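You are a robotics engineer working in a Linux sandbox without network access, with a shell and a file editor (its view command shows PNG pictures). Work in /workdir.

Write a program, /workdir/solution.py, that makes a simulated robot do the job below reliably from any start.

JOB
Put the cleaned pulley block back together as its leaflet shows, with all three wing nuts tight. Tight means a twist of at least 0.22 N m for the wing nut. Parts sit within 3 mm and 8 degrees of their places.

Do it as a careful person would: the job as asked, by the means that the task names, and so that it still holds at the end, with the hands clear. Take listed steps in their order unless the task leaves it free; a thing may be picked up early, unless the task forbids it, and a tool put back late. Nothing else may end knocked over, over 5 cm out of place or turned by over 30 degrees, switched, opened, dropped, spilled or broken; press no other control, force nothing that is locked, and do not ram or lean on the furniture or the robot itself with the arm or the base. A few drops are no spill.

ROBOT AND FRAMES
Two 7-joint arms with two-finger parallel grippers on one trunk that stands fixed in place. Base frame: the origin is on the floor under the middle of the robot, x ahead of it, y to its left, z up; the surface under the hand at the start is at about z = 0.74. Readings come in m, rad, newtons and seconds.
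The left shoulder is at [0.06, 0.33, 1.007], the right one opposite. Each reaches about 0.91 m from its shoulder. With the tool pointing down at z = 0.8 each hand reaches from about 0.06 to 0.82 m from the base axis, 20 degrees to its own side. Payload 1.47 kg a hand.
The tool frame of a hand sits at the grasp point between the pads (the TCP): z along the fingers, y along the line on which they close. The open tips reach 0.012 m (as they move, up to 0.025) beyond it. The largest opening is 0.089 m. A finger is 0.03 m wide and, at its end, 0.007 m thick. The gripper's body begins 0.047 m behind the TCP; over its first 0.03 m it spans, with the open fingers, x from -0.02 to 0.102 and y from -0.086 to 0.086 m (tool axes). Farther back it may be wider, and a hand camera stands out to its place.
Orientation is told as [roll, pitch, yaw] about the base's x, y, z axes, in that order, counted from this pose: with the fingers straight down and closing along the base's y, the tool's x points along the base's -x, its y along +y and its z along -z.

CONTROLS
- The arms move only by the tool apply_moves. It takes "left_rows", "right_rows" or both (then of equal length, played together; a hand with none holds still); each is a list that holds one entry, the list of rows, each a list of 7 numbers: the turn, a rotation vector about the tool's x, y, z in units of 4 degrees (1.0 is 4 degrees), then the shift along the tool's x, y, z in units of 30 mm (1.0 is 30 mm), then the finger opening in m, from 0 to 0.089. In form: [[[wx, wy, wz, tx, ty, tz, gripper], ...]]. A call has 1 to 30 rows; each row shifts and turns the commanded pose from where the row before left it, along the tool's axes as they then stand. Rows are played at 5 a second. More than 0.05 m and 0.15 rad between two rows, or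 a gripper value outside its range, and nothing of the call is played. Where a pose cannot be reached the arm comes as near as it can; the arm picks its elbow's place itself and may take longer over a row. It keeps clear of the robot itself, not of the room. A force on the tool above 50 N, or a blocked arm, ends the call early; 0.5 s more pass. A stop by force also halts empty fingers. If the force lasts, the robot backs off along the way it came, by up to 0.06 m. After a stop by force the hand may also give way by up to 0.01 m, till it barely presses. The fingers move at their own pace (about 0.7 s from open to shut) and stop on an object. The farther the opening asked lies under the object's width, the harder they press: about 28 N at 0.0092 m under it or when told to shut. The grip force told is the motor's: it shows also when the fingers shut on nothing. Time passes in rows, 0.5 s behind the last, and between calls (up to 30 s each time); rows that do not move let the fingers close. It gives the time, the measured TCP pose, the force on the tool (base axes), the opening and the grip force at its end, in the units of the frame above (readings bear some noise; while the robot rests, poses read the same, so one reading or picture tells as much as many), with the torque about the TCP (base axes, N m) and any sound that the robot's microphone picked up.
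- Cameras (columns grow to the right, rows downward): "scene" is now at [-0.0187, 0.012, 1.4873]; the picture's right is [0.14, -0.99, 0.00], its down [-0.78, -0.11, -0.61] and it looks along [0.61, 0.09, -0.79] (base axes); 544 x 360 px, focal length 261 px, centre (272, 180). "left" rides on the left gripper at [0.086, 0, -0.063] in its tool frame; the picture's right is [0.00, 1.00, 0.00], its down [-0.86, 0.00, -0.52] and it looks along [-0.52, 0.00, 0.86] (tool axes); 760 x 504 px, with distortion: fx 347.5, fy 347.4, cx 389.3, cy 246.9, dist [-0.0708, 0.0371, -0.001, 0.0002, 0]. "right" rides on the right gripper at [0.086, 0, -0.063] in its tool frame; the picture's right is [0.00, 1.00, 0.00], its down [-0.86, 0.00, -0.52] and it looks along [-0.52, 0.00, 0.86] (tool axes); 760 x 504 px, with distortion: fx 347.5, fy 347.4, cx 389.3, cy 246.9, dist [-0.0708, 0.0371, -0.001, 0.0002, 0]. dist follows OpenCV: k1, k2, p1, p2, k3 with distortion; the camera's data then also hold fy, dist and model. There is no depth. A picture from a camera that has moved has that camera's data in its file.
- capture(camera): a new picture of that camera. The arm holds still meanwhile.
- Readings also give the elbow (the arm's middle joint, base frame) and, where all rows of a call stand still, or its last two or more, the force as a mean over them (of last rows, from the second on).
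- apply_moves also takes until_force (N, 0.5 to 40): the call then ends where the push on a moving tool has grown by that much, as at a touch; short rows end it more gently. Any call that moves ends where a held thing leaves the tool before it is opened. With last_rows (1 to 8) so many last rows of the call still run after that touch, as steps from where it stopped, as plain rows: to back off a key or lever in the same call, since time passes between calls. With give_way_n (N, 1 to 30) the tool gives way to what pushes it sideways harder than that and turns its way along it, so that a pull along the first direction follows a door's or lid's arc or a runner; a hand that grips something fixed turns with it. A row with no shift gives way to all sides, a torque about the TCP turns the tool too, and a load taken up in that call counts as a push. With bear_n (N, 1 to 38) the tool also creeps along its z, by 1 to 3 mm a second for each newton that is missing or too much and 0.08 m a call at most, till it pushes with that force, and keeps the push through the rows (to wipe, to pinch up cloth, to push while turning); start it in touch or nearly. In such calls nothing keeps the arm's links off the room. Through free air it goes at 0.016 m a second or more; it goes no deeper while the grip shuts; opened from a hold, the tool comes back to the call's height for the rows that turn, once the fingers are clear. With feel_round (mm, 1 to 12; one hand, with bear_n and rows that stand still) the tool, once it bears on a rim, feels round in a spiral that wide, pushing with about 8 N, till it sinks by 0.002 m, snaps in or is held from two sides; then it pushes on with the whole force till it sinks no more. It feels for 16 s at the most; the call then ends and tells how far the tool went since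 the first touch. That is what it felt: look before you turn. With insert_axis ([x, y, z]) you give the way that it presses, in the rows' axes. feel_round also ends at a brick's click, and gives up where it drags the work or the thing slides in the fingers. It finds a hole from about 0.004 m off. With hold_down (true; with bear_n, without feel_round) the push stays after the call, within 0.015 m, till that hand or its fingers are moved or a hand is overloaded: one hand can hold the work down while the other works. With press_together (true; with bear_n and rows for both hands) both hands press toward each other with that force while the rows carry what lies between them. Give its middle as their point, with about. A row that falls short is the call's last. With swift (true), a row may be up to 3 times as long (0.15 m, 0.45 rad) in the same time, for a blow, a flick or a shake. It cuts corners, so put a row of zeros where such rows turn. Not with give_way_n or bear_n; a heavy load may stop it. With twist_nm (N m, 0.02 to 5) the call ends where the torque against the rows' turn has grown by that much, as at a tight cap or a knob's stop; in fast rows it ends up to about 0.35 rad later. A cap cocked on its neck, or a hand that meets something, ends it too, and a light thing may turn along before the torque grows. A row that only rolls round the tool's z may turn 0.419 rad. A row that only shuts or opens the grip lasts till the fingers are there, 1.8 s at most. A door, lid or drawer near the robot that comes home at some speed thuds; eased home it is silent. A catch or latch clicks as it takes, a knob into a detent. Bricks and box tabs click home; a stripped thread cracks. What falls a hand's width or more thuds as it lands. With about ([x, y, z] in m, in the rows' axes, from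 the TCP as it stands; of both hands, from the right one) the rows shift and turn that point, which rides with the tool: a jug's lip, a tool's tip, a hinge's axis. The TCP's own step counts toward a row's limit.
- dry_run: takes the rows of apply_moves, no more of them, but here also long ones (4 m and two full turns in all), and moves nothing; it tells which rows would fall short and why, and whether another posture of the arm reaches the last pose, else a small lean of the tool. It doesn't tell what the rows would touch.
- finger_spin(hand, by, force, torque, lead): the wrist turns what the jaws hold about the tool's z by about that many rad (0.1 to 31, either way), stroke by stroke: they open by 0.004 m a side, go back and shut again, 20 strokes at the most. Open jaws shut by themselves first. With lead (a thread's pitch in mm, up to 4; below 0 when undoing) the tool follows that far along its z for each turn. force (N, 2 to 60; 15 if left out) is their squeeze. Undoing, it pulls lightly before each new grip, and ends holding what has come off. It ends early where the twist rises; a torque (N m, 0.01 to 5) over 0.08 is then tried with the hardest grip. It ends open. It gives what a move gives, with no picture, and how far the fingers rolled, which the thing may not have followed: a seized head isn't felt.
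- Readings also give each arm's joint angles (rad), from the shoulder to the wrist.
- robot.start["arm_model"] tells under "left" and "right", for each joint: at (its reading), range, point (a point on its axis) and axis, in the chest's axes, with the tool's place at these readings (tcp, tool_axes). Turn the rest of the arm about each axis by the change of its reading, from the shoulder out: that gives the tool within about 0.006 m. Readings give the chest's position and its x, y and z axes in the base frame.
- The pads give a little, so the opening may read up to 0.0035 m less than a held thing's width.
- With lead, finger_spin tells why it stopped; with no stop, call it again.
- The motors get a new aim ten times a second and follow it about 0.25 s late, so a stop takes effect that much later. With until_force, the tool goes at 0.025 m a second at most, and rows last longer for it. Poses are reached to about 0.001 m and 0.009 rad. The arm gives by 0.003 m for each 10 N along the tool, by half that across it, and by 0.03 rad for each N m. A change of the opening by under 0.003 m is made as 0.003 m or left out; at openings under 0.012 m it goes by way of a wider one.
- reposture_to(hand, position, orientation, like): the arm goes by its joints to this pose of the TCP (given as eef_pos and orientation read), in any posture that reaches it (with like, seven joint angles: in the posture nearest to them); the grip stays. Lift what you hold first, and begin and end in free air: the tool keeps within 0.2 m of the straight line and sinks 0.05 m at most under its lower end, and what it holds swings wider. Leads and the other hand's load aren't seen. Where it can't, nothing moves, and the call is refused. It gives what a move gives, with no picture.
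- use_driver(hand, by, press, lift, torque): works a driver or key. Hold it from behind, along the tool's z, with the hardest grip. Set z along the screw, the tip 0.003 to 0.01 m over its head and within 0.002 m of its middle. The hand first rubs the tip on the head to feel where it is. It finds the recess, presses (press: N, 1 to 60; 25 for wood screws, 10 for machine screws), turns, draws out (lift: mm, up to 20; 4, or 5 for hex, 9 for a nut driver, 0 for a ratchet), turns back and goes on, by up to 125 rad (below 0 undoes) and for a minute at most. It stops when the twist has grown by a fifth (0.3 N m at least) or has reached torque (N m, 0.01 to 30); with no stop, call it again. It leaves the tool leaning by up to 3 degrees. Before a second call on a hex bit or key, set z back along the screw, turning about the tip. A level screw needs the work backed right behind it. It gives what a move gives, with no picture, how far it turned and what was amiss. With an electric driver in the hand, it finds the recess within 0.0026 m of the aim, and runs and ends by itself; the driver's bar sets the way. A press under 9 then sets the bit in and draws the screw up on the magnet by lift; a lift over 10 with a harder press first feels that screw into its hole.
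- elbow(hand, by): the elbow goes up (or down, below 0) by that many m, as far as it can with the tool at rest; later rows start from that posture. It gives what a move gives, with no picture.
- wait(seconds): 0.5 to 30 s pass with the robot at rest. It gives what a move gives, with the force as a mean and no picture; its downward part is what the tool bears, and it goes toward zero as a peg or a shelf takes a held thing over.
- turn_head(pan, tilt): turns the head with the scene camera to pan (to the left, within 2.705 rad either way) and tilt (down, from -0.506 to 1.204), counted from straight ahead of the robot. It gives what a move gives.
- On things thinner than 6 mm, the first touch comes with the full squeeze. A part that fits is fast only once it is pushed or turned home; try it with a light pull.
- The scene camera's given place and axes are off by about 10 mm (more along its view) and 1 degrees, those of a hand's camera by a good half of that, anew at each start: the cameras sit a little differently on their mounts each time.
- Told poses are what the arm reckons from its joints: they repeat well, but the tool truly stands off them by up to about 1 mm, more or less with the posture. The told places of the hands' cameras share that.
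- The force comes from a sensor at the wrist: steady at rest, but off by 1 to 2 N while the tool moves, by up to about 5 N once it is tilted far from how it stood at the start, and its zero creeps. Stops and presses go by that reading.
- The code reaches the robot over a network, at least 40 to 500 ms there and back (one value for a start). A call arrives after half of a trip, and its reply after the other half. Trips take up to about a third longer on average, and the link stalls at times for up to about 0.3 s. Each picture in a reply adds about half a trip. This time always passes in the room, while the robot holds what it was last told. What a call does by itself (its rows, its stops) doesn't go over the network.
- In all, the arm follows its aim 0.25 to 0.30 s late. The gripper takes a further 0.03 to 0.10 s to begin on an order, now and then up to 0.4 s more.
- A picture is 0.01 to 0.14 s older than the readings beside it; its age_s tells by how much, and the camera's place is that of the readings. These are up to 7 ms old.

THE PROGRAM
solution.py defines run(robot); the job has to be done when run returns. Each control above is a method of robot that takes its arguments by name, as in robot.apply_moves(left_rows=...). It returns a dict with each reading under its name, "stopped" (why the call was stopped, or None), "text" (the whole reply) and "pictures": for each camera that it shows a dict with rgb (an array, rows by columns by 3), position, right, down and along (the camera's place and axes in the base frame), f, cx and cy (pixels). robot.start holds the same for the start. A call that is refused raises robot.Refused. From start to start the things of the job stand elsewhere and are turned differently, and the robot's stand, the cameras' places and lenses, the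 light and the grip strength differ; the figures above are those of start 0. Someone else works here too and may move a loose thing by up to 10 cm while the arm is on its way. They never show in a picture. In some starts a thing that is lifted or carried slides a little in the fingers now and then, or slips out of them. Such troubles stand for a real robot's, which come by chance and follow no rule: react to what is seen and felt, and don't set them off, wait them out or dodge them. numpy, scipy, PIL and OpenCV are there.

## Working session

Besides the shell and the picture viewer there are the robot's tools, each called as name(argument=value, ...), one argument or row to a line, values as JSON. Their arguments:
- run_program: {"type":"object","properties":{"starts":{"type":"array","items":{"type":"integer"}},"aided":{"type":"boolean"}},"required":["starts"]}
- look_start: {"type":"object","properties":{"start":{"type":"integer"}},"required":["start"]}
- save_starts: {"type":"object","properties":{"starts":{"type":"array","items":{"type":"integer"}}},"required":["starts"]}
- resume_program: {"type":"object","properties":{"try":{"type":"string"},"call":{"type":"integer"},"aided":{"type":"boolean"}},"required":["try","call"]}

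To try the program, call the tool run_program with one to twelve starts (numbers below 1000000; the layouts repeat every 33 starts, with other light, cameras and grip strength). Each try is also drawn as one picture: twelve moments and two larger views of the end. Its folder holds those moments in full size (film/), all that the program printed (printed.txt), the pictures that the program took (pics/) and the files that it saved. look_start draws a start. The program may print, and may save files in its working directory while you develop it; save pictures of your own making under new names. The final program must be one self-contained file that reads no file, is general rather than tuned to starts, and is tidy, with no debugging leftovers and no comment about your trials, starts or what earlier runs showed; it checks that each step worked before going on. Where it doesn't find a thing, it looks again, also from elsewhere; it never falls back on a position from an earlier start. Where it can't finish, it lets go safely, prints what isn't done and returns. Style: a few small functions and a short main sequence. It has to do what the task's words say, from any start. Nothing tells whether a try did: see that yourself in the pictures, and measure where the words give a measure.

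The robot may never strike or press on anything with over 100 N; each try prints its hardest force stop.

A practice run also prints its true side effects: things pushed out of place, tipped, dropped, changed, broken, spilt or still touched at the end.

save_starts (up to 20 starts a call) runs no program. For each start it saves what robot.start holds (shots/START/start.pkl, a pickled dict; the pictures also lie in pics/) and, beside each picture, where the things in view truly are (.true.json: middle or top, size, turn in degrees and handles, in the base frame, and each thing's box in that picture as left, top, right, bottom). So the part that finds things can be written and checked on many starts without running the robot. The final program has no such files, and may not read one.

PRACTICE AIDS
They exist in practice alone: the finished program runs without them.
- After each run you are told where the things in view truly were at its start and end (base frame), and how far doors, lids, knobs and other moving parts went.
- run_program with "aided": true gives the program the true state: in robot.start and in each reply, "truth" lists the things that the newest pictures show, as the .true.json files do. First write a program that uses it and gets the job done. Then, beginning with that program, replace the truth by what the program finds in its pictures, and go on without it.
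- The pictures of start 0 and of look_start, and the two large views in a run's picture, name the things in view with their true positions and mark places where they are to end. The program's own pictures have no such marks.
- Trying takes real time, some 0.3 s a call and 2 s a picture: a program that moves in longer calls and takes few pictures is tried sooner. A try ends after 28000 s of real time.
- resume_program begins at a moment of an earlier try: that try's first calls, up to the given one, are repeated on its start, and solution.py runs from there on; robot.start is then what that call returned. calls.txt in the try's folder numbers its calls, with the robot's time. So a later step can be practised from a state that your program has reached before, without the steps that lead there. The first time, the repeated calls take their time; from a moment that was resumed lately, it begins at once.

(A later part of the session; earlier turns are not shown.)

```bash
cd /workdir && cat src/e_job.py src/f_main.py; cat dev_full.py; cat build.py
```

```text
# ---------------------------------------------------------------- the job

LOOK_HEIGHT = 0.21
CARRY_HEIGHT = 0.034
LEANS = np.radians([0, 15, 25, 35, 45, 55, -20])
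RIGHTING_LEAN = np.radians(62)
JUST_HANDLED = 3.0
TRIES = 12
SURVEY_XS, SURVEY_YS = (0.46, 0.64), {"left": (-0.04, 0.13, 0.3), "right": (0.04, -0.13)}
SEARCH_SPOTS = list(product(np.arange(0.32, 0.85, 0.16), np.arange(-0.28, 0.6, 0.16)))
HOOK_PIN, MIDDLE_PIN, TIE_PIN = 1, 0, -1
PIN_NAMES = {HOOK_PIN: "hook", MIDDLE_PIN: "middle", TIE_PIN: "tie"}
COVER_LEVEL = 45
LEAFLET = [  # part, its pin, height of its underside over the table in mm
    (COLLAR, HOOK_PIN, 5), (SPACER, TIE_PIN, 5), (BUSH, MIDDLE_PIN, 5), (SHEAVE, MIDDLE_PIN, 5),
    (HOOK, HOOK_PIN, 17), (MIDDLE, MIDDLE_PIN, 23),
    (COLLAR, HOOK_PIN, 33), (SPACER, TIE_PIN, 27), (BUSH, MIDDLE_PIN, 27), (SHEAVE, MIDDLE_PIN, 27),
    (COVER, MIDDLE_PIN, COVER_LEVEL),
    (WASHER, HOOK_PIN, 50), (WASHER, MIDDLE_PIN, 50), (WASHER, TIE_PIN, 50)]
NUT_LEVEL = 52
THREAD_LEFT = 6.5 * MM
LEAD_PER_RADIAN = 1.25 * MM / (2 * np.pi)
WING_GRIP = 11.5 * MM
WING_ROOM = 0.042
SEATED_TORQUE = 0.12
TIGHT_TORQUE = 0.32


@dataclass
class Hold:
    """How a part sits in a hand: its pose as seen from the upright hand, and the hand's lean."""
    kind: Kind
    offset: np.ndarray
    lean: float
    width: float

    @classmethod
    def planned(cls, thing, turn, lean):
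        kind = thing.kind
        contact = np.array([-np.sign(lean) * kind.corner, 0, tip_depth(kind.width)])
        contact = on_tool(contact, np.r_[0, 0, 0, 0, lean])
        rise = max(kind.tips, TABLE + 0.3 * MM - thing.pose[2])
        rise += (FINGER_HALF_WIDTH - kind.corner) * abs(np.sin(lean))
        offset = np.r_[contact - turn_z(turn) @ [kind.grip_at, 0, rise], turn]
        return cls(kind, offset, lean, kind.width)

    def can_right(self):
        """Whether leaning the hand back would stand a fallen part up."""
        return self.kind.fallen and self.lean <= 0 and abs(wrap(self.offset[3], self.kind.symmetry)) < 0.1

    def righted(self):
        upright, tipping = self.kind.upright, Rotation.from_euler("y", RIGHTING_LEAN - self.lean)
        middle = tipping.apply(raised(self.offset[:3], 0.75 * self.kind.top))
        return Hold(upright, np.r_[raised(middle, -0.7 * upright.top), np.pi / 2], RIGHTING_LEAN, self.width)

    def hand(self, pose):
        yaw = pose[3] - self.offset[3]
        return np.r_[pose[:3] - turn_z(yaw) @ self.offset[:3], yaw, self.lean]

    def part(self, hand):
        return np.r_[placed(self.offset[:3], hand), hand[3] + self.offset[3]]

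    def settle(self, hand, pose):
        """Takes note of where the part really is; the jaws centre it between them."""
        along, _, up = turn_z(-hand[3]) @ (pose[:3] - hand[:3])
        self.offset = np.r_[along, 0, up, pose[3] - hand[3]]


@dataclass
class Nut:
    """A nut on its pin: the yaw of its wings on the block, its height over its seat, its twist."""
    wings: float
    height: float
    twist: float = 0.0


class Job:
    def __init__(self, robot):
        self.arms = [Arm(robot, "left"), Arm(robot, "right")]
        self.robot, self.bench = robot, Bench()
        self.sighted_by, self.may_be_on, self.misses, self.nuts = None, False, 0, {}
        for arm in self.arms:
            self.bench.chart(arm.view(robot.start["pictures"][arm.side], slack=8 * MM))

    # getting about

    def allows(self, arm, pose):
        return arm.reaches(pose) and self.bench.clears(pose)

    def park(self, arm):
        goal = np.array([0.42, 0.44 * arm.sign, 1.02, arm.sign * np.pi / 2, 0])
        if np.abs(arm.pose - goal).max() > 0.01:
            self.travel(arm, goal, alone=False)

    def travel(self, arm, goal, alone=True):
        """Takes a hand up, over and down to goal, with the other hand out of its way."""
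        if alone:
            self.park(self.arms[arm is self.arms[0]])
        if not arm.hold:
            arm.untangle()
        route = [arm.above(arm.pose), arm.above(goal)]
        if not all(self.allows(arm, pose) for pose in np.linspace(*route, 20)[1:-1]):
            middle = np.mean(route, axis=0)[:3].clip(max=[0.45, 0.35, 2])
            route[1:1] = [np.r_[middle, pose[3:]] for pose in route]
        arm.move(*route, goal)

    def carry(self, arm, goal):
        """Takes the held part to goal just above the loose parts, and higher only over the block."""
        hold, gaps = arm.hold, self.bench.gaps(TABLE + 0.025)
        low = hold.hand(np.r_[0, 0, TABLE + CARRY_HEIGHT, 0])[2]
        way = eased(arm.pose, goal, 0.03)
        reach = max(hold.kind.radius, 0.04) + 0.015 + 0.15 * abs(np.sin(goal[4]))
        heights = np.where(gap_at(gaps, way) < reach, low + self.bench.headroom() - CARRY_HEIGHT, low)
        run = np.linalg.norm(way[:, None, :2] - way[:, :2], axis=2)
        way[:, 2] = np.max(heights - np.maximum(run - 0.02, 0), axis=1)
        start = np.r_[arm.pose[:2], way[0, 2], arm.pose[3:]]
        arm.follow(np.vstack([eased(arm.pose, start), way, eased(way[-1], goal)]))

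    # looking

    def outlook(self, arm, point, yaw, height=LOOK_HEIGHT):
        """A pose from which a point of the table is seen as nearly from above as can be, or None."""
        inward = heading(arm.facing(point))
        for back, turn, lean in product((0, 0.03, 0.06, 0.1, 0.15), np.radians(
                [0, 30, -30, 60, -60, 90, -90, 135, -135, 180]), np.radians([20, 35, 50, 0])):
            eye = np.r_[point[:2], TABLE + height] + back * inward
            axes = tool_axes(np.r_[eye, yaw + turn, lean])
            pose = arm.within_turn(np.r_[eye - axes @ CAMERA, yaw + turn, lean])
            right, down, along = CAMERA_AXES @ axes.T @ (np.r_[point[:2], TABLE] - eye)
            if -0.4 < down / along < 0.12 and abs(right / along) < 0.7 and self.allows(arm, pose):
                return pose

    def look(self, arm, point, yaw, height=LOOK_HEIGHT):
        pose, arm.opening = self.outlook(arm, point, yaw, height), WIDE_OPEN
        if pose is None:
            raise Trouble("found no pose to look from")
        self.travel(arm, pose)
        return arm.view()

    def survey(self):
        """Looks the table over, each hand from its own side."""
        for arm in self.arms:
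            for i, y in enumerate(SURVEY_YS[arm.side]):
                for x in SURVEY_XS[::(-1) ** i]:
                    pose = np.array([x, y + arm.sign * CAMERA[0], 0.98, arm.sign * np.pi / 2, 0])
                    pose = arm.within_turn(pose)
                    if self.allows(arm, pose):
                        self.travel(arm, pose)
                        self.bench.note(arm.view(slack=8 * MM))
        LOG("survey", [(t.kind.name, *mm(t.pose)[:2].round().tolist(), round(float(t.score), 2)) for t in self.bench.things])

    def search(self, kind, near, reach):
        """Looks for a missing part, from the nearest places outward; tells whether it is found."""
        bench = self.bench
        count = len(bench.loose(kind))
        for spot in sorted([near[:2], *SEARCH_SPOTS], key=lambda spot: apart(spot, near)):
            spot = np.r_[spot, TABLE]
            arm = min(self.arms, key=lambda arm: apart(spot, arm.shoulder) + 0.3 * apart(spot, arm.pose))
            pose = self.outlook(arm, spot, arm.facing(spot))
            if apart(spot, near) > reach or pose is None:
                continue
            view = self.look(arm, spot, pose[3])
            if stray := locate(bench.unexplained(view), kind, spot, 0.11):
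                bench.enter(Thing(stray.kind, stray.pose, JUST_HANDLED))
            bench.note(view)
            LOG("search", kind.name, mm(spot), stray and mm(stray.pose), len(bench.loose(kind)) - count)
            if len(bench.loose(kind)) > count:
                return True
        return False

    def rummage(self, kind, near):
        """Finds a part that leans on something or lies on the block by its colour, and frees it."""
        bench = self.bench
        for spot in [near[:3]] + [thing.pose[:3] for thing in bench.stacked()[:1]]:
            arm = min(self.arms, key=lambda arm: apart(spot, arm.shoulder))
            if bench.stack and self.sighted_by is not arm:
                self.see_block(arm)
            for _ in range(3):
                patch = bench.odd_patch(self.look(arm, spot, arm.facing(spot)), kind, spot)
                LOG("rummage", kind.name, mm(spot), patch is not None and (patch.sum() * 4, mm(core(patch))))
                if patch is None:
                    break
                spot = core(patch)
            else:
                return self.drag_free(arm, kind, patch)

    def calibrate(self, arm, pose):
        """Works out the camera's mounting error from views of the cheek plate all round."""
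        views, poses = [], []
        for i, turn in enumerate(np.radians([-140, -100, -60, -20, 20, 60, 100, 140]) * arm.sign):
            yaw = arm.facing(pose) + turn
            aside = heading(yaw + np.pi / 2) * (0, 0.06, 0, -0.06)[i % 4]
            views.append(self.look(arm, pose[:3] + aside, yaw, (0.2, 0.28)[i % 2]))
            rough = match(views[-1], CHEEK, pose, 0.03, 0.2)
            poses.append(refine(views[-1], CHEEK, rough.pose, 3, (8, 5, 2.5)).pose)
        arm.mount, pose = solve_mount(views, poses)
        LOG("mount", arm.side, arm.mount * 1e3, mm(pose))
        return pose

    def inspect(self, thing):
        """Has the hand that would take a thing look at it closely; searches if it isn't there."""
        kind, pose, bench = thing.kind, thing.pose, self.bench
        arm, hold = self.plan_grasp(thing, self.arms)
        if bench.stack and self.sighted_by is not arm:
            self.see_block(arm)
        bench.forget(thing)
        view = self.look(arm, middle_of(kind, pose), hold.hand(pose)[3] if hold else arm.facing(pose))
        seen = locate(view.without(bench.stacked()), kind.upright, pose)
        if seen and not (seen.kind.fallen and bench.near(seen)):
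            bench.note(view)
            bench.enter(seen)
            return arm, seen
        if not self.search(kind.upright, pose, 0.22):
            self.rummage(kind.upright, pose)

    def find(self, kind):
        """A loose part of this kind, and the arm that has just seen it."""
        for _ in range(6):
            if not self.bench.loose(kind) and not self.search(kind, WORK_SITE, np.inf):
                break
            if found := self.inspect(max(self.bench.loose(kind), key=lambda thing: thing.score)):
                return found
        raise Trouble(f"no {kind.name} is to be seen")

    def see_block(self, arm):
        """Finds the block anew, as this hand's camera has it; returns the view."""
        bench = self.bench
        mark, level = (CHEEK, COVER_LEVEL * MM) if bench.has(COVER) else (PINS, 0)
        for aside in (0, 0.04, -0.04, 0):
            yaw = arm.handiest([np.r_[bench.block + [0, 0, 0, turn], 0] for turn in (0, np.pi)])[3]
            view = self.look(arm, bench.block[:3] + aside * heading(yaw + np.pi / 2), yaw)
            rough = match(view, mark, raised(bench.block, level), 0.012, 0.2)
            if rough.score < 0.55:
                rough = match(view, mark, raised(bench.block, level), 0.12)
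            seen = refine(view, mark, rough.pose, 2, (4, 2.5))
            pins = refine(view, PINS, raised(seen.pose, -level), 2, (2.5, 2))
            LOG("block", arm.side, mm(pins.pose - bench.block), round(rough.score, 2), round(seen.score, 2), round(pins.score, 2))
            if rough.score > 0.55 and pins.score > 0.45:
                moved, bench.block = apart(pins.pose, bench.block), pins.pose
                if moved < 0.015:
                    self.sighted_by = arm
                    return view
        raise Trouble("the block is not to be seen")

    # picking up and putting down

    def plan_grasp(self, thing, arms):
        """The arm and the hold that take a thing with the least lean and room for the fingers.

        If there is no such hold, it is None and the arm is the nearest.
        """
        kind, gaps, plans = thing.kind, self.bench.gaps(thing.pose[2] + 2 * MM, thing), []
        turns = np.radians([0, 180] if kind.symmetry and not kind.fallen else np.arange(0, 360, 15))
        if kind is WASHER and thing.pose[2] > TABLE:
            turns = thing.pose[3] - self.bench.peg_yaw + np.radians([0, 180, 12, -12, 168, 192])
        reach = kind.width / 2 + 0.013
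        fingers = np.array([(x, y * s, 0.02) for x in (-0.014, 0, 0.014)
                            for y in (reach - 0.007, reach) for s in (1, -1)])
        leans = {COVER: LEANS[:3], FALLEN_NUT: LEANS[:-1]}.get(kind, LEANS)
        for arm, turn, lean in product(arms, turns, leans):
            hold = Hold.planned(thing, turn, lean)
            hand = arm.within_turn(hold.hand(thing.pose))
            if self.allows(arm, hand) and self.allows(arm, raised(hand, 0.035)):
                room = gap_at(gaps, on_tool(fingers, hand)).min()
                cost = lean - 2 if hold.can_right() and room > 2 * MM else abs(lean) + (lean != 0)
                cost += (50 * max(0.012 - room, 0) + apart(hand, arm.shoulder)
                         + 0.03 * abs(hand[3] - arm.facing(hand)))
                plans.append((cost, arm, hold))
        plans += [(10 + apart(thing.pose, arm.shoulder), arm, None) for arm in arms]
        return min(plans, key=lambda plan: plan[0])[1:]

    def pick(self, arm, thing, hold):
        kind, hand = thing.kind, arm.within_turn(hold.hand(thing.pose))
        arm.opening = kind.width + (0.03 if kind is CHEEK else 0.012)
        self.misses += 1
        self.travel(arm, raised(hand, 0.045 if kind is CHEEK else 0.03))
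        still = match(arm.view(), kind, thing.pose, (arm.opening - kind.width) / 3, 0.05)
        LOG("hover", kind.name, kind.fallen, arm.side, np.degrees(hold.lean), np.degrees(hold.offset[3]), round(still.score, 2), mm(still.pose - thing.pose))
        if still.score < 0.35 and not kind.fallen:
            raise Trouble(f"the {kind.name} has been moved")
        flat = thing.pose[2] + kind.tips <= TABLE
        if arm.feel(raised(hand, -3 * MM * flat), 6, 0.012 if flat else 0.024):
            LOG("touch", mm(arm.measured() - hand))
            if arm.place[2] > hand[2] + 4 * MM:
                raise Trouble(f"the fingers have met something over the {kind.name}")
            if kind is not WASHER:
                arm.move(raised(arm.pose, tip_depth(kind.width) - tip_depth(arm.width) + 0.5 * MM))
        arm.grip(0)
        hold.settle(arm.measured(), thing.pose)
        if kind.fallen and not hold.can_right():
            hold.width = max(arm.width, 0.01)
        arm.hold = hold
        self.bench.remove(thing)
        LOG("gripped", arm.width, mm(arm.measured() - hand))
        if not arm.holds():
            raise Trouble(f"the jaws have not closed on the {kind.name}")
        self.misses = 0

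    def release(self, arm):
        arm.grip(arm.width + 0.008)
        arm.hold = None
        arm.move(arm.above(arm.pose))
< truncated lines 305-324 >
        hold = arm.hold
        near = np.r_[0.47, np.clip(arm.place[1], -0.12, 0.28)]
        yaw = arm.facing(near) - arm.sign * np.pi / 2 * (hold.lean > 0.5)
        wrist = turn_z(-hold.offset[3]) @ [0.1 * np.sin(hold.lean), 0, 0]
        points = np.vstack([np.pad(hold.kind.edges[::4, :2], ((0, 0), (0, 1))), wrist / 2, wrist])
        for spot in self.bench.free_spots(points, [yaw + hold.offset[3]], near):
            hand = arm.within_turn(hold.hand(spot))
            if self.allows(arm, hand) and arm.reaches(np.r_[spot[:2], TRAVEL_HEIGHT, hand[3], 0]):
                return self.put_down(arm, [spot])
        raise Trouble(f"there is no room for the {hold.kind.name}")

    def drag_free(self, arm, kind, patch):
        """Presses the fingertips on a part that can't be gripped as it lies, and drags it clear."""
        room = sum(self.bench.gaps(TABLE + floor).clip(max=0.015) for floor in (0, 0.055))
        yaw, top, arm.opening = self.bench.way_out(patch), core(patch, room), 0.0
        for lean, turn in product(LEANS[:-1], np.radians([90, -90, 0, 180, 45, -45])):
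            corner = np.array([-np.sign(lean) * FINGER_HALF_WIDTH, 0, tip_depth(0)])
            hand = np.r_[top[:2], TABLE, yaw + turn, lean]
            hand = arm.within_turn(hand - np.r_[tool_axes(hand) @ corner, 0, 0])
            start = raised(hand, 0.08 if lean == 0 else 0.03)
            if self.allows(arm, start) and self.allows(arm, raised(hand, 0.02)):
                break
        else:
            raise Trouble(f"no hand reaches the {kind.name}")
        self.travel(arm, start)
        if arm.feel(hand, 4, 0.02):
            LOG("drag", np.degrees([yaw, lean]), mm(arm.measured() - hand), arm.force)
            shares = np.linspace(-0.3, 1, 30).clip(min=0) ** 1.5
            arm.play(arm.pose + np.outer(shares, np.r_[DRAG * heading(yaw), 0, 0]), bear_n=5)
            LOG("dragged", arm.stopped, mm(arm.measured() - hand), arm.force)
        end = top[:2] + arm.place[:2] - hand[:2]
        self.bench.enter(Thing(kind, np.r_[end, TABLE, 0], JUST_HANDLED))
        self.sighted_by = None
        arm.move(arm.above(arm.pose))

    def draw_nearer(self, arm, thing):
        """Hooks the fingertips behind a cover plate that is out of reach and draws it in."""
        arm.opening = 0.02
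        yaw = arm.handiest([np.r_[thing.pose + [0, 0, 0, s * np.pi / 2], 0] for s in (1, -1)])[3]
        behind = raised(thing.pose[:3], 1.5 * MM) - heading(yaw) * (COVER.width / 2 + 0.01)
        corner = np.array([-FINGER_HALF_WIDTH, 0, tip_depth(arm.opening)])
        hands = [np.r_[behind - on_tool(corner, np.r_[0, 0, 0, yaw, lean]), yaw, lean]
                 for lean in np.radians([25, 35, 45, 55, 62])]
        hands = [h for h in hands if self.allows(arm, h) and self.allows(arm, raised(h, 0.02))]
        if not hands:
            raise Trouble("no hand reaches behind the cover plate")
        self.travel(arm, raised(hands[0], 0.02))
        if not arm.feel(hands[0], 4):
            arm.feel(hands[0] + np.r_[0.095 * heading(yaw), 0, 0], 10, 0.024)
            thing.pose = thing.pose + np.r_[arm.place[:2] - hands[0][:2], 0, 0] * 0.93
        LOG("drawn", np.degrees(hands[0][4]), mm(arm.measured() - hands[0]), arm.stopped)
        arm.move(arm.above(arm.pose))

    def take(self, kind):
        """Picks up a part; one that is hemmed in, has fallen over or lies far off is first set right."""
        for _ in range(8):
            arm, thing = self.find(kind)
            arm, hold = self.plan_grasp(thing, [arm])
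            if kind is COVER and not hold and self.bench.on_rack(thing):
                self.draw_nearer(arm, thing)
            elif kind is not CHEEK and not self.bench.on_rack(thing) and (not hold or self.misses > 1):
                self.misses = 1
                self.bench.remove(thing)
                self.drag_free(arm, kind, footprint(thing, 0))
            elif hold:
                self.pick(arm, thing, hold)
                if hold.kind is kind and (hold.lean == 0 or kind in (CHEEK, MIDDLE, COVER, WASHER)):
                    return arm
                if hold.can_right():
                    arm.hold = hold.righted()
                self.set_aside(arm)
        raise Trouble(f"can't get an upright hold of the {kind.name}")

    def let_go(self):
        """Puts down what a hand still holds, notes where a part was lost, and draws the hands up."""
        for arm in self.arms:
            if arm.holds():
                self.set_aside(arm)
            elif arm.hold:
                pose = arm.hold.part(arm.pose)
                self.may_be_on |= gap_at(self.bench.gaps(TABLE + 0.055), pose) < 0.025
                self.bench.things.append(Thing(arm.hold.kind, np.r_[pose[:2], TABLE, pose[3]], JUST_HANDLED))
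                self.release(arm)
            elif arm.pose[2] < TRAVEL_HEIGHT - 0.005:
                arm.move(arm.above(arm.pose))

    # putting together

    def set_up_block(self):
        """Brings the cheek plate to a clear place in reach of both hands and calibrates on it."""
        arm, bench = self.take(CHEEK), self.bench
        line = np.outer(np.arange(-0.08, 0.12, 0.02), [1, 0, 0])
        site = bench.free_spots(line, np.radians([0, 90, 180, 270]), WORK_SITE)[0]
        self.put_down(arm, [site, site + [0, 0, 0, np.pi]])
        for arm in (arm, self.arms[arm is self.arms[0]]):
            site = self.calibrate(arm, site)
        bench.block, bench.stack = site, [(CHEEK, MIDDLE_PIN, 0), (PINS, MIDDLE_PIN, 0)]
        bench.things = [thing for thing in bench.things if thing.kind is not CHEEK]

    def lower_onto(self, arm, kind, pin, level):
        """Lowers the held part down its pin, feeling round if it misses."""
        place, hold = self.bench.place_of(kind, pin, level), arm.hold
        place[3] += 0 if kind.symmetry else hold.offset[3]
        turns = np.arange(0, 2 * np.pi, kind.symmetry or np.pi)
        seat = arm.handiest([hold.hand(place + [0, 0, 0, turn]) for turn in turns])
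        if kind is NUT:
            seat[3] = arm.facing(seat) + np.pi / 2
        over = raised(seat, self.bench.headroom() - level * MM)
        self.sighted_by = None
        self.carry(arm, over)
        self.may_be_on = True
        slack, lowest = {SHEAVE: 16 * MM, NUT: 9 * MM}.get(kind, 4 * MM - min(kind.tips, 0)), -2.5 * MM
        arm.feel(raised(seat, PIN_HEIGHT + 3 * MM - level * MM), 4, 0.02)
        for push, bearing in ((4.5, 0), (9, 10), (4.5, 30 if kind is SHEAVE else 10)):
            if arm.place[2] > seat[2] + slack and arm.holds():
                arm.feel(np.r_[arm.pose[:2], seat[2] + kind.lowered_to, seat[3:]], push, 0.018)
                LOG("seat", kind.name, push, bool(arm.stopped), mm(arm.measured() - seat), arm.force)
            if arm.place[2] > seat[2] + slack and arm.holds() and bearing:
                arm.feel_round(bearing)
                lowest = -9 * MM
                LOG("felt round", mm(arm.measured() - seat), arm.force)
        if not arm.holds() or not lowest < arm.place[2] - seat[2] < slack:
            if arm.feel(np.r_[arm.pose[:2], over[2:]], 8, 0.02) and arm.holds():
                self.release(arm)
            raise Trouble(f"the {kind.name} has not gone down its pin")

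    def press_home(self, arm, place):
        """Presses a sheave, which may sit tight on its bush, down; tells whether there is one."""
        arm.opening = 0.03
        top = raised(place, SHEAVE.top + tip_depth(arm.opening))
        hand = arm.handiest([np.r_[top + [0, 0, 0, turn], 0] for turn in (0, np.pi)])
        self.travel(arm, raised(hand, 0.025))
        arm.feel(raised(hand, -5 * MM), 5, 0.02)
        LOG("press", mm(arm.measured() - hand))
        if arm.place[2] > hand[2] + 1 * MM:
            arm.feel(raised(hand, -0.025), 38, 0.01)
            LOG("pressed", mm(arm.measured() - hand))
        rest, self.sighted_by = arm.place[2] - hand[2], None
        arm.move(arm.above(arm.pose))
        if rest > 2.2 * MM:
            raise Trouble("the sheave does not go down on its bush")
        return rest > -3 * MM

    def nearest_arm(self):
        return min(self.arms, key=lambda arm: apart(arm.pose, self.bench.block))

    def is_on(self, kind, pin, level, least_score):
        arm = self.nearest_arm()
        view = self.see_block(arm)
        place = self.bench.place_of(kind, pin, level)
        if kind is SHEAVE:
            return self.press_home(arm, place)
        if kind is HOOK:
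            view = self.look(arm, middle_of(kind, place), arm.pose[3])
        shown = match(view, kind, place, 2 * MM, 0.3)
        LOG("on", kind.name, round(shown.score, 2), mm(shown.pose - place))
        return shown.score > least_score

    def fit(self, kind, pin, level):
        """Puts a part on its pin, unless an earlier attempt has left it there after all."""
        if not (self.may_be_on and self.is_on(kind, pin, level, 0.6)):
            self.may_be_on = False
            arm = self.take(kind)
            self.lower_onto(arm, kind, pin, level)
            self.release(arm)
            if not self.is_on(kind, pin, level, 0.4):
                raise Trouble(f"the {kind.name} is not on its pin")
        self.may_be_on = False
        self.bench.stack.append((kind, pin, level))

    # the nuts

    def start_nut(self, pin):
        """Turns a nut onto its pin till a light pull shows that it holds."""
        arm = self.take(NUT)
        self.lower_onto(arm, NUT, pin, NUT_LEVEL)
        yaw = arm.pose[3]
        for _ in range(3):
            arm.twist(yaw - np.pi, bear_n=4, twist_nm=SEATED_TORQUE)
            LOG("started", arm.stopped, mm(arm.measured()), arm.force, arm.moment)
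            arm.ease_off()
            held = arm.feel(raised(arm.pose, 4 * MM), 4, 0.006)
            if not arm.holds():
                break
            if held:
                self.bench.stack.append((NUT, pin, NUT_LEVEL))
                self.nuts[pin] = Nut(arm.pose[3] - self.bench.block[3], THREAD_LEFT)
                return self.release(arm)
            arm.twist(yaw, twist_nm=SEATED_TORQUE)
            arm.feel(raised(arm.pose, -7 * MM), 3, 0.008)
        raise Trouble("the wing nut has not caught its thread")

    def tighten(self, arm, zero):
        """Turns a nut on in small steps, pressing the block to the table; returns the last twist."""
        force, twist = 20, 0
        arm.play(np.array([arm.pose] * 4), bear_n=force)
        while twist < TIGHT_TORQUE and arm.pose[3] > arm.facing(arm.pose) - np.radians(150):
            arm.twist(arm.pose[3] - 0.17, step=0.1, bear_n=force)
            force, twist = min(force + 3, 38), arm.moment[2] - zero
            LOG("twist", round(twist, 2), mm(arm.measured()), arm.force, arm.width)
        arm.ease_off()
        return twist

    def screw_down(self, pin):
        """Runs a nut down by its wings, half a turn at a time, till it is tight."""
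        arm, nut, bench = self.nearest_arm(), self.nuts[pin], self.bench
        self.see_block(arm)
        seat = raised(bench.place_of(NUT, pin, NUT_LEVEL)[:3], WING_GRIP + tip_depth(4 * MM))
        facing, arm.opening = arm.facing(seat), WING_ROOM
        yaw = facing + wrap(bench.block[3] + nut.wings - facing, np.pi)
        self.travel(arm, np.r_[raised(seat, nut.height + 0.015), yaw, 0])
        if arm.feel(raised(arm.pose, -0.015), 5, 0.024):
            raise Trouble("the fingers have met something beside the wing nut")
        for _ in range(22):
            start, zero = arm.pose[3], arm.moment[2]
            arm.grip(0)
            if not 2 * MM < arm.width < 6 * MM:
                arm.grip(WING_ROOM)
                nut.wings += np.pi / 3
                raise Trouble("the jaws have not closed on the wings")
            if nut.twist >= SEATED_TORQUE or arm.twist(facing - np.pi / 2, 0.6 * MM, twist_nm=SEATED_TORQUE):
                nut.twist = self.tighten(arm, zero)
                seat[:2] = arm.place[:2]
            wings = arm.pose[3]
            nut.height = max(nut.height - (start - wings) * LEAD_PER_RADIAN, 0)
            LOG("stroke", round(nut.height * 1e3, 2), arm.width, arm.force, arm.moment)
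            arm.grip(WING_ROOM)
            if nut.twist >= TIGHT_TORQUE:
                arm.adopt_reading()
                self.see_block(arm)
            nut.wings = wings - bench.block[3]
            if nut.twist >= TIGHT_TORQUE:
                return
            arm.play(np.linspace(arm.pose, np.r_[raised(seat, nut.height), wings + np.pi, 0], 9)[1:])
        raise Trouble("the wing nut does not get tight")

    def persist(self, step, *details):
        """Does a step, starting over when it doesn't work."""
        for tries_left in reversed(range(TRIES)):
            try:
                self.let_go()
                return step(*details)
            except (Trouble, self.robot.Refused) as trouble:
                LOG("TROUBLE", trouble)
                if not tries_left:
                    raise

    def withdraw(self):
        """Lets go of everything and takes the hands clear."""
        with suppress(Trouble, self.robot.Refused):
            self.let_go()
        for arm in self.arms:
            with suppress(Trouble, self.robot.Refused):
                self.park(arm)


def run(robot):
    job = Job(robot)
    steps = [("look the table over", job.survey), ("set up the cheek plate", job.set_up_block)]
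    steps += [(f"put on the {entry[0].name}", job.fit, *entry) for entry in LEAFLET]
    for pin, name in PIN_NAMES.items():
        steps += [(f"start the wing nut on the {name} pin", job.start_nut, pin),
                  (f"tighten the wing nut on the {name} pin", job.screw_down, pin)]
    steps += [(f"retighten the wing nut on the {name} pin", job.screw_down, pin)
              for pin, name in PIN_NAMES.items()]
    try:
        while steps:
            job.persist(*steps[0][1:])
            steps.pop(0)
        print("The pulley block is together and its three wing nuts are tight.")
    except (Trouble, robot.Refused) as trouble:
        print(f"Stopped: {trouble}. Not done: {'; '.join(step[0] for step in steps)}.")
    job.withdraw()
import sys; sys.path.insert(0,'/workdir')
import lib
from lib import *
def run(robot):
    spy=Spy(robot);persist=Job.persist
    def saving(job,step,*d):
        persist(job,step,*d);save_state(job,spy,step.__name__+' '+' '.join(getattr(x,'name',str(x)) for x in d))
        if step.__name__=='screw_down': LOG('NUTS',[(round(float(n.twist),2),round(float(n.height)*1e3,1)) for n in job.nuts.values()])
    Job.persist=saving
    lib.run(spy)
"""assembles the final program from src/"""
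import glob,re,sys,ast
t=''.join(open(f).read() for f in sorted(glob.glob('/workdir/src/*.py')))
t=''.join(l for l in t.splitlines(True) if not l.lstrip().startswith('LOG('))
ast.parse(t);assert 'LOG' not in t and 'mm(' not in t
open(sys.argv[1] if len(sys.argv)>1 else '/workdir/solution.py','w').write(t)
print(len(t.splitlines()),'lines; longest',max(map(len,t.splitlines())))
```

```bash
cd /workdir && cp dev_full.py solution.py && python build.py /tmp/final.py && sed -n 300,326p src/e_job.py && cat ev
```

```text
1325 lines; longest 109

    def release(self, arm):
        arm.grip(arm.width + 0.008)
        arm.hold = None
        arm.move(arm.above(arm.pose))

    def put_down(self, arm, poses):
        """Sets the held part down at the one of these poses that suits the wrist best."""
        hold = arm.hold
        hand = arm.handiest([hold.hand(pose) for pose in poses])
        tipped = abs(hand[4] - arm.pose[4]) > 0.1
        upright = np.r_[hand[:2], TRAVEL_HEIGHT, hand[3], 0]
        if tipped:
            self.travel(arm, upright)
        (self.travel if tipped else self.carry)(arm, raised(hand, 0.02))
        arm.feel(raised(hand, hold.kind.lowered_to), 4)
        pose = hold.part(arm.measured())
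        LOG("put down", hold.kind.name, arm.stopped is not None, mm(pose))
        self.bench.enter(Thing(hold.kind, np.r_[pose[:2], TABLE, pose[3]], JUST_HANDLED))
        self.release(arm)
        if tipped:
            arm.move(upright)

    def set_aside(self, arm):
        """Puts the held part down on a clear spot where an upright hand reaches it."""
        hold = arm.hold
        near = np.r_[0.47, np.clip(arm.place[1], -0.12, 0.28)]
#!/bin/bash
./lg $1 | grep -e INJ -e TROU -e STATE -e drag -e 'put down' -e 'felt' -e 'rummage.*(' -e 'press' | grep -v -e 'STATE dropped' -e 'TROUBLE injected' | sed -e 's/np.int64//' -e 's/  */ /g' | cut -c1-${2:-130}
```

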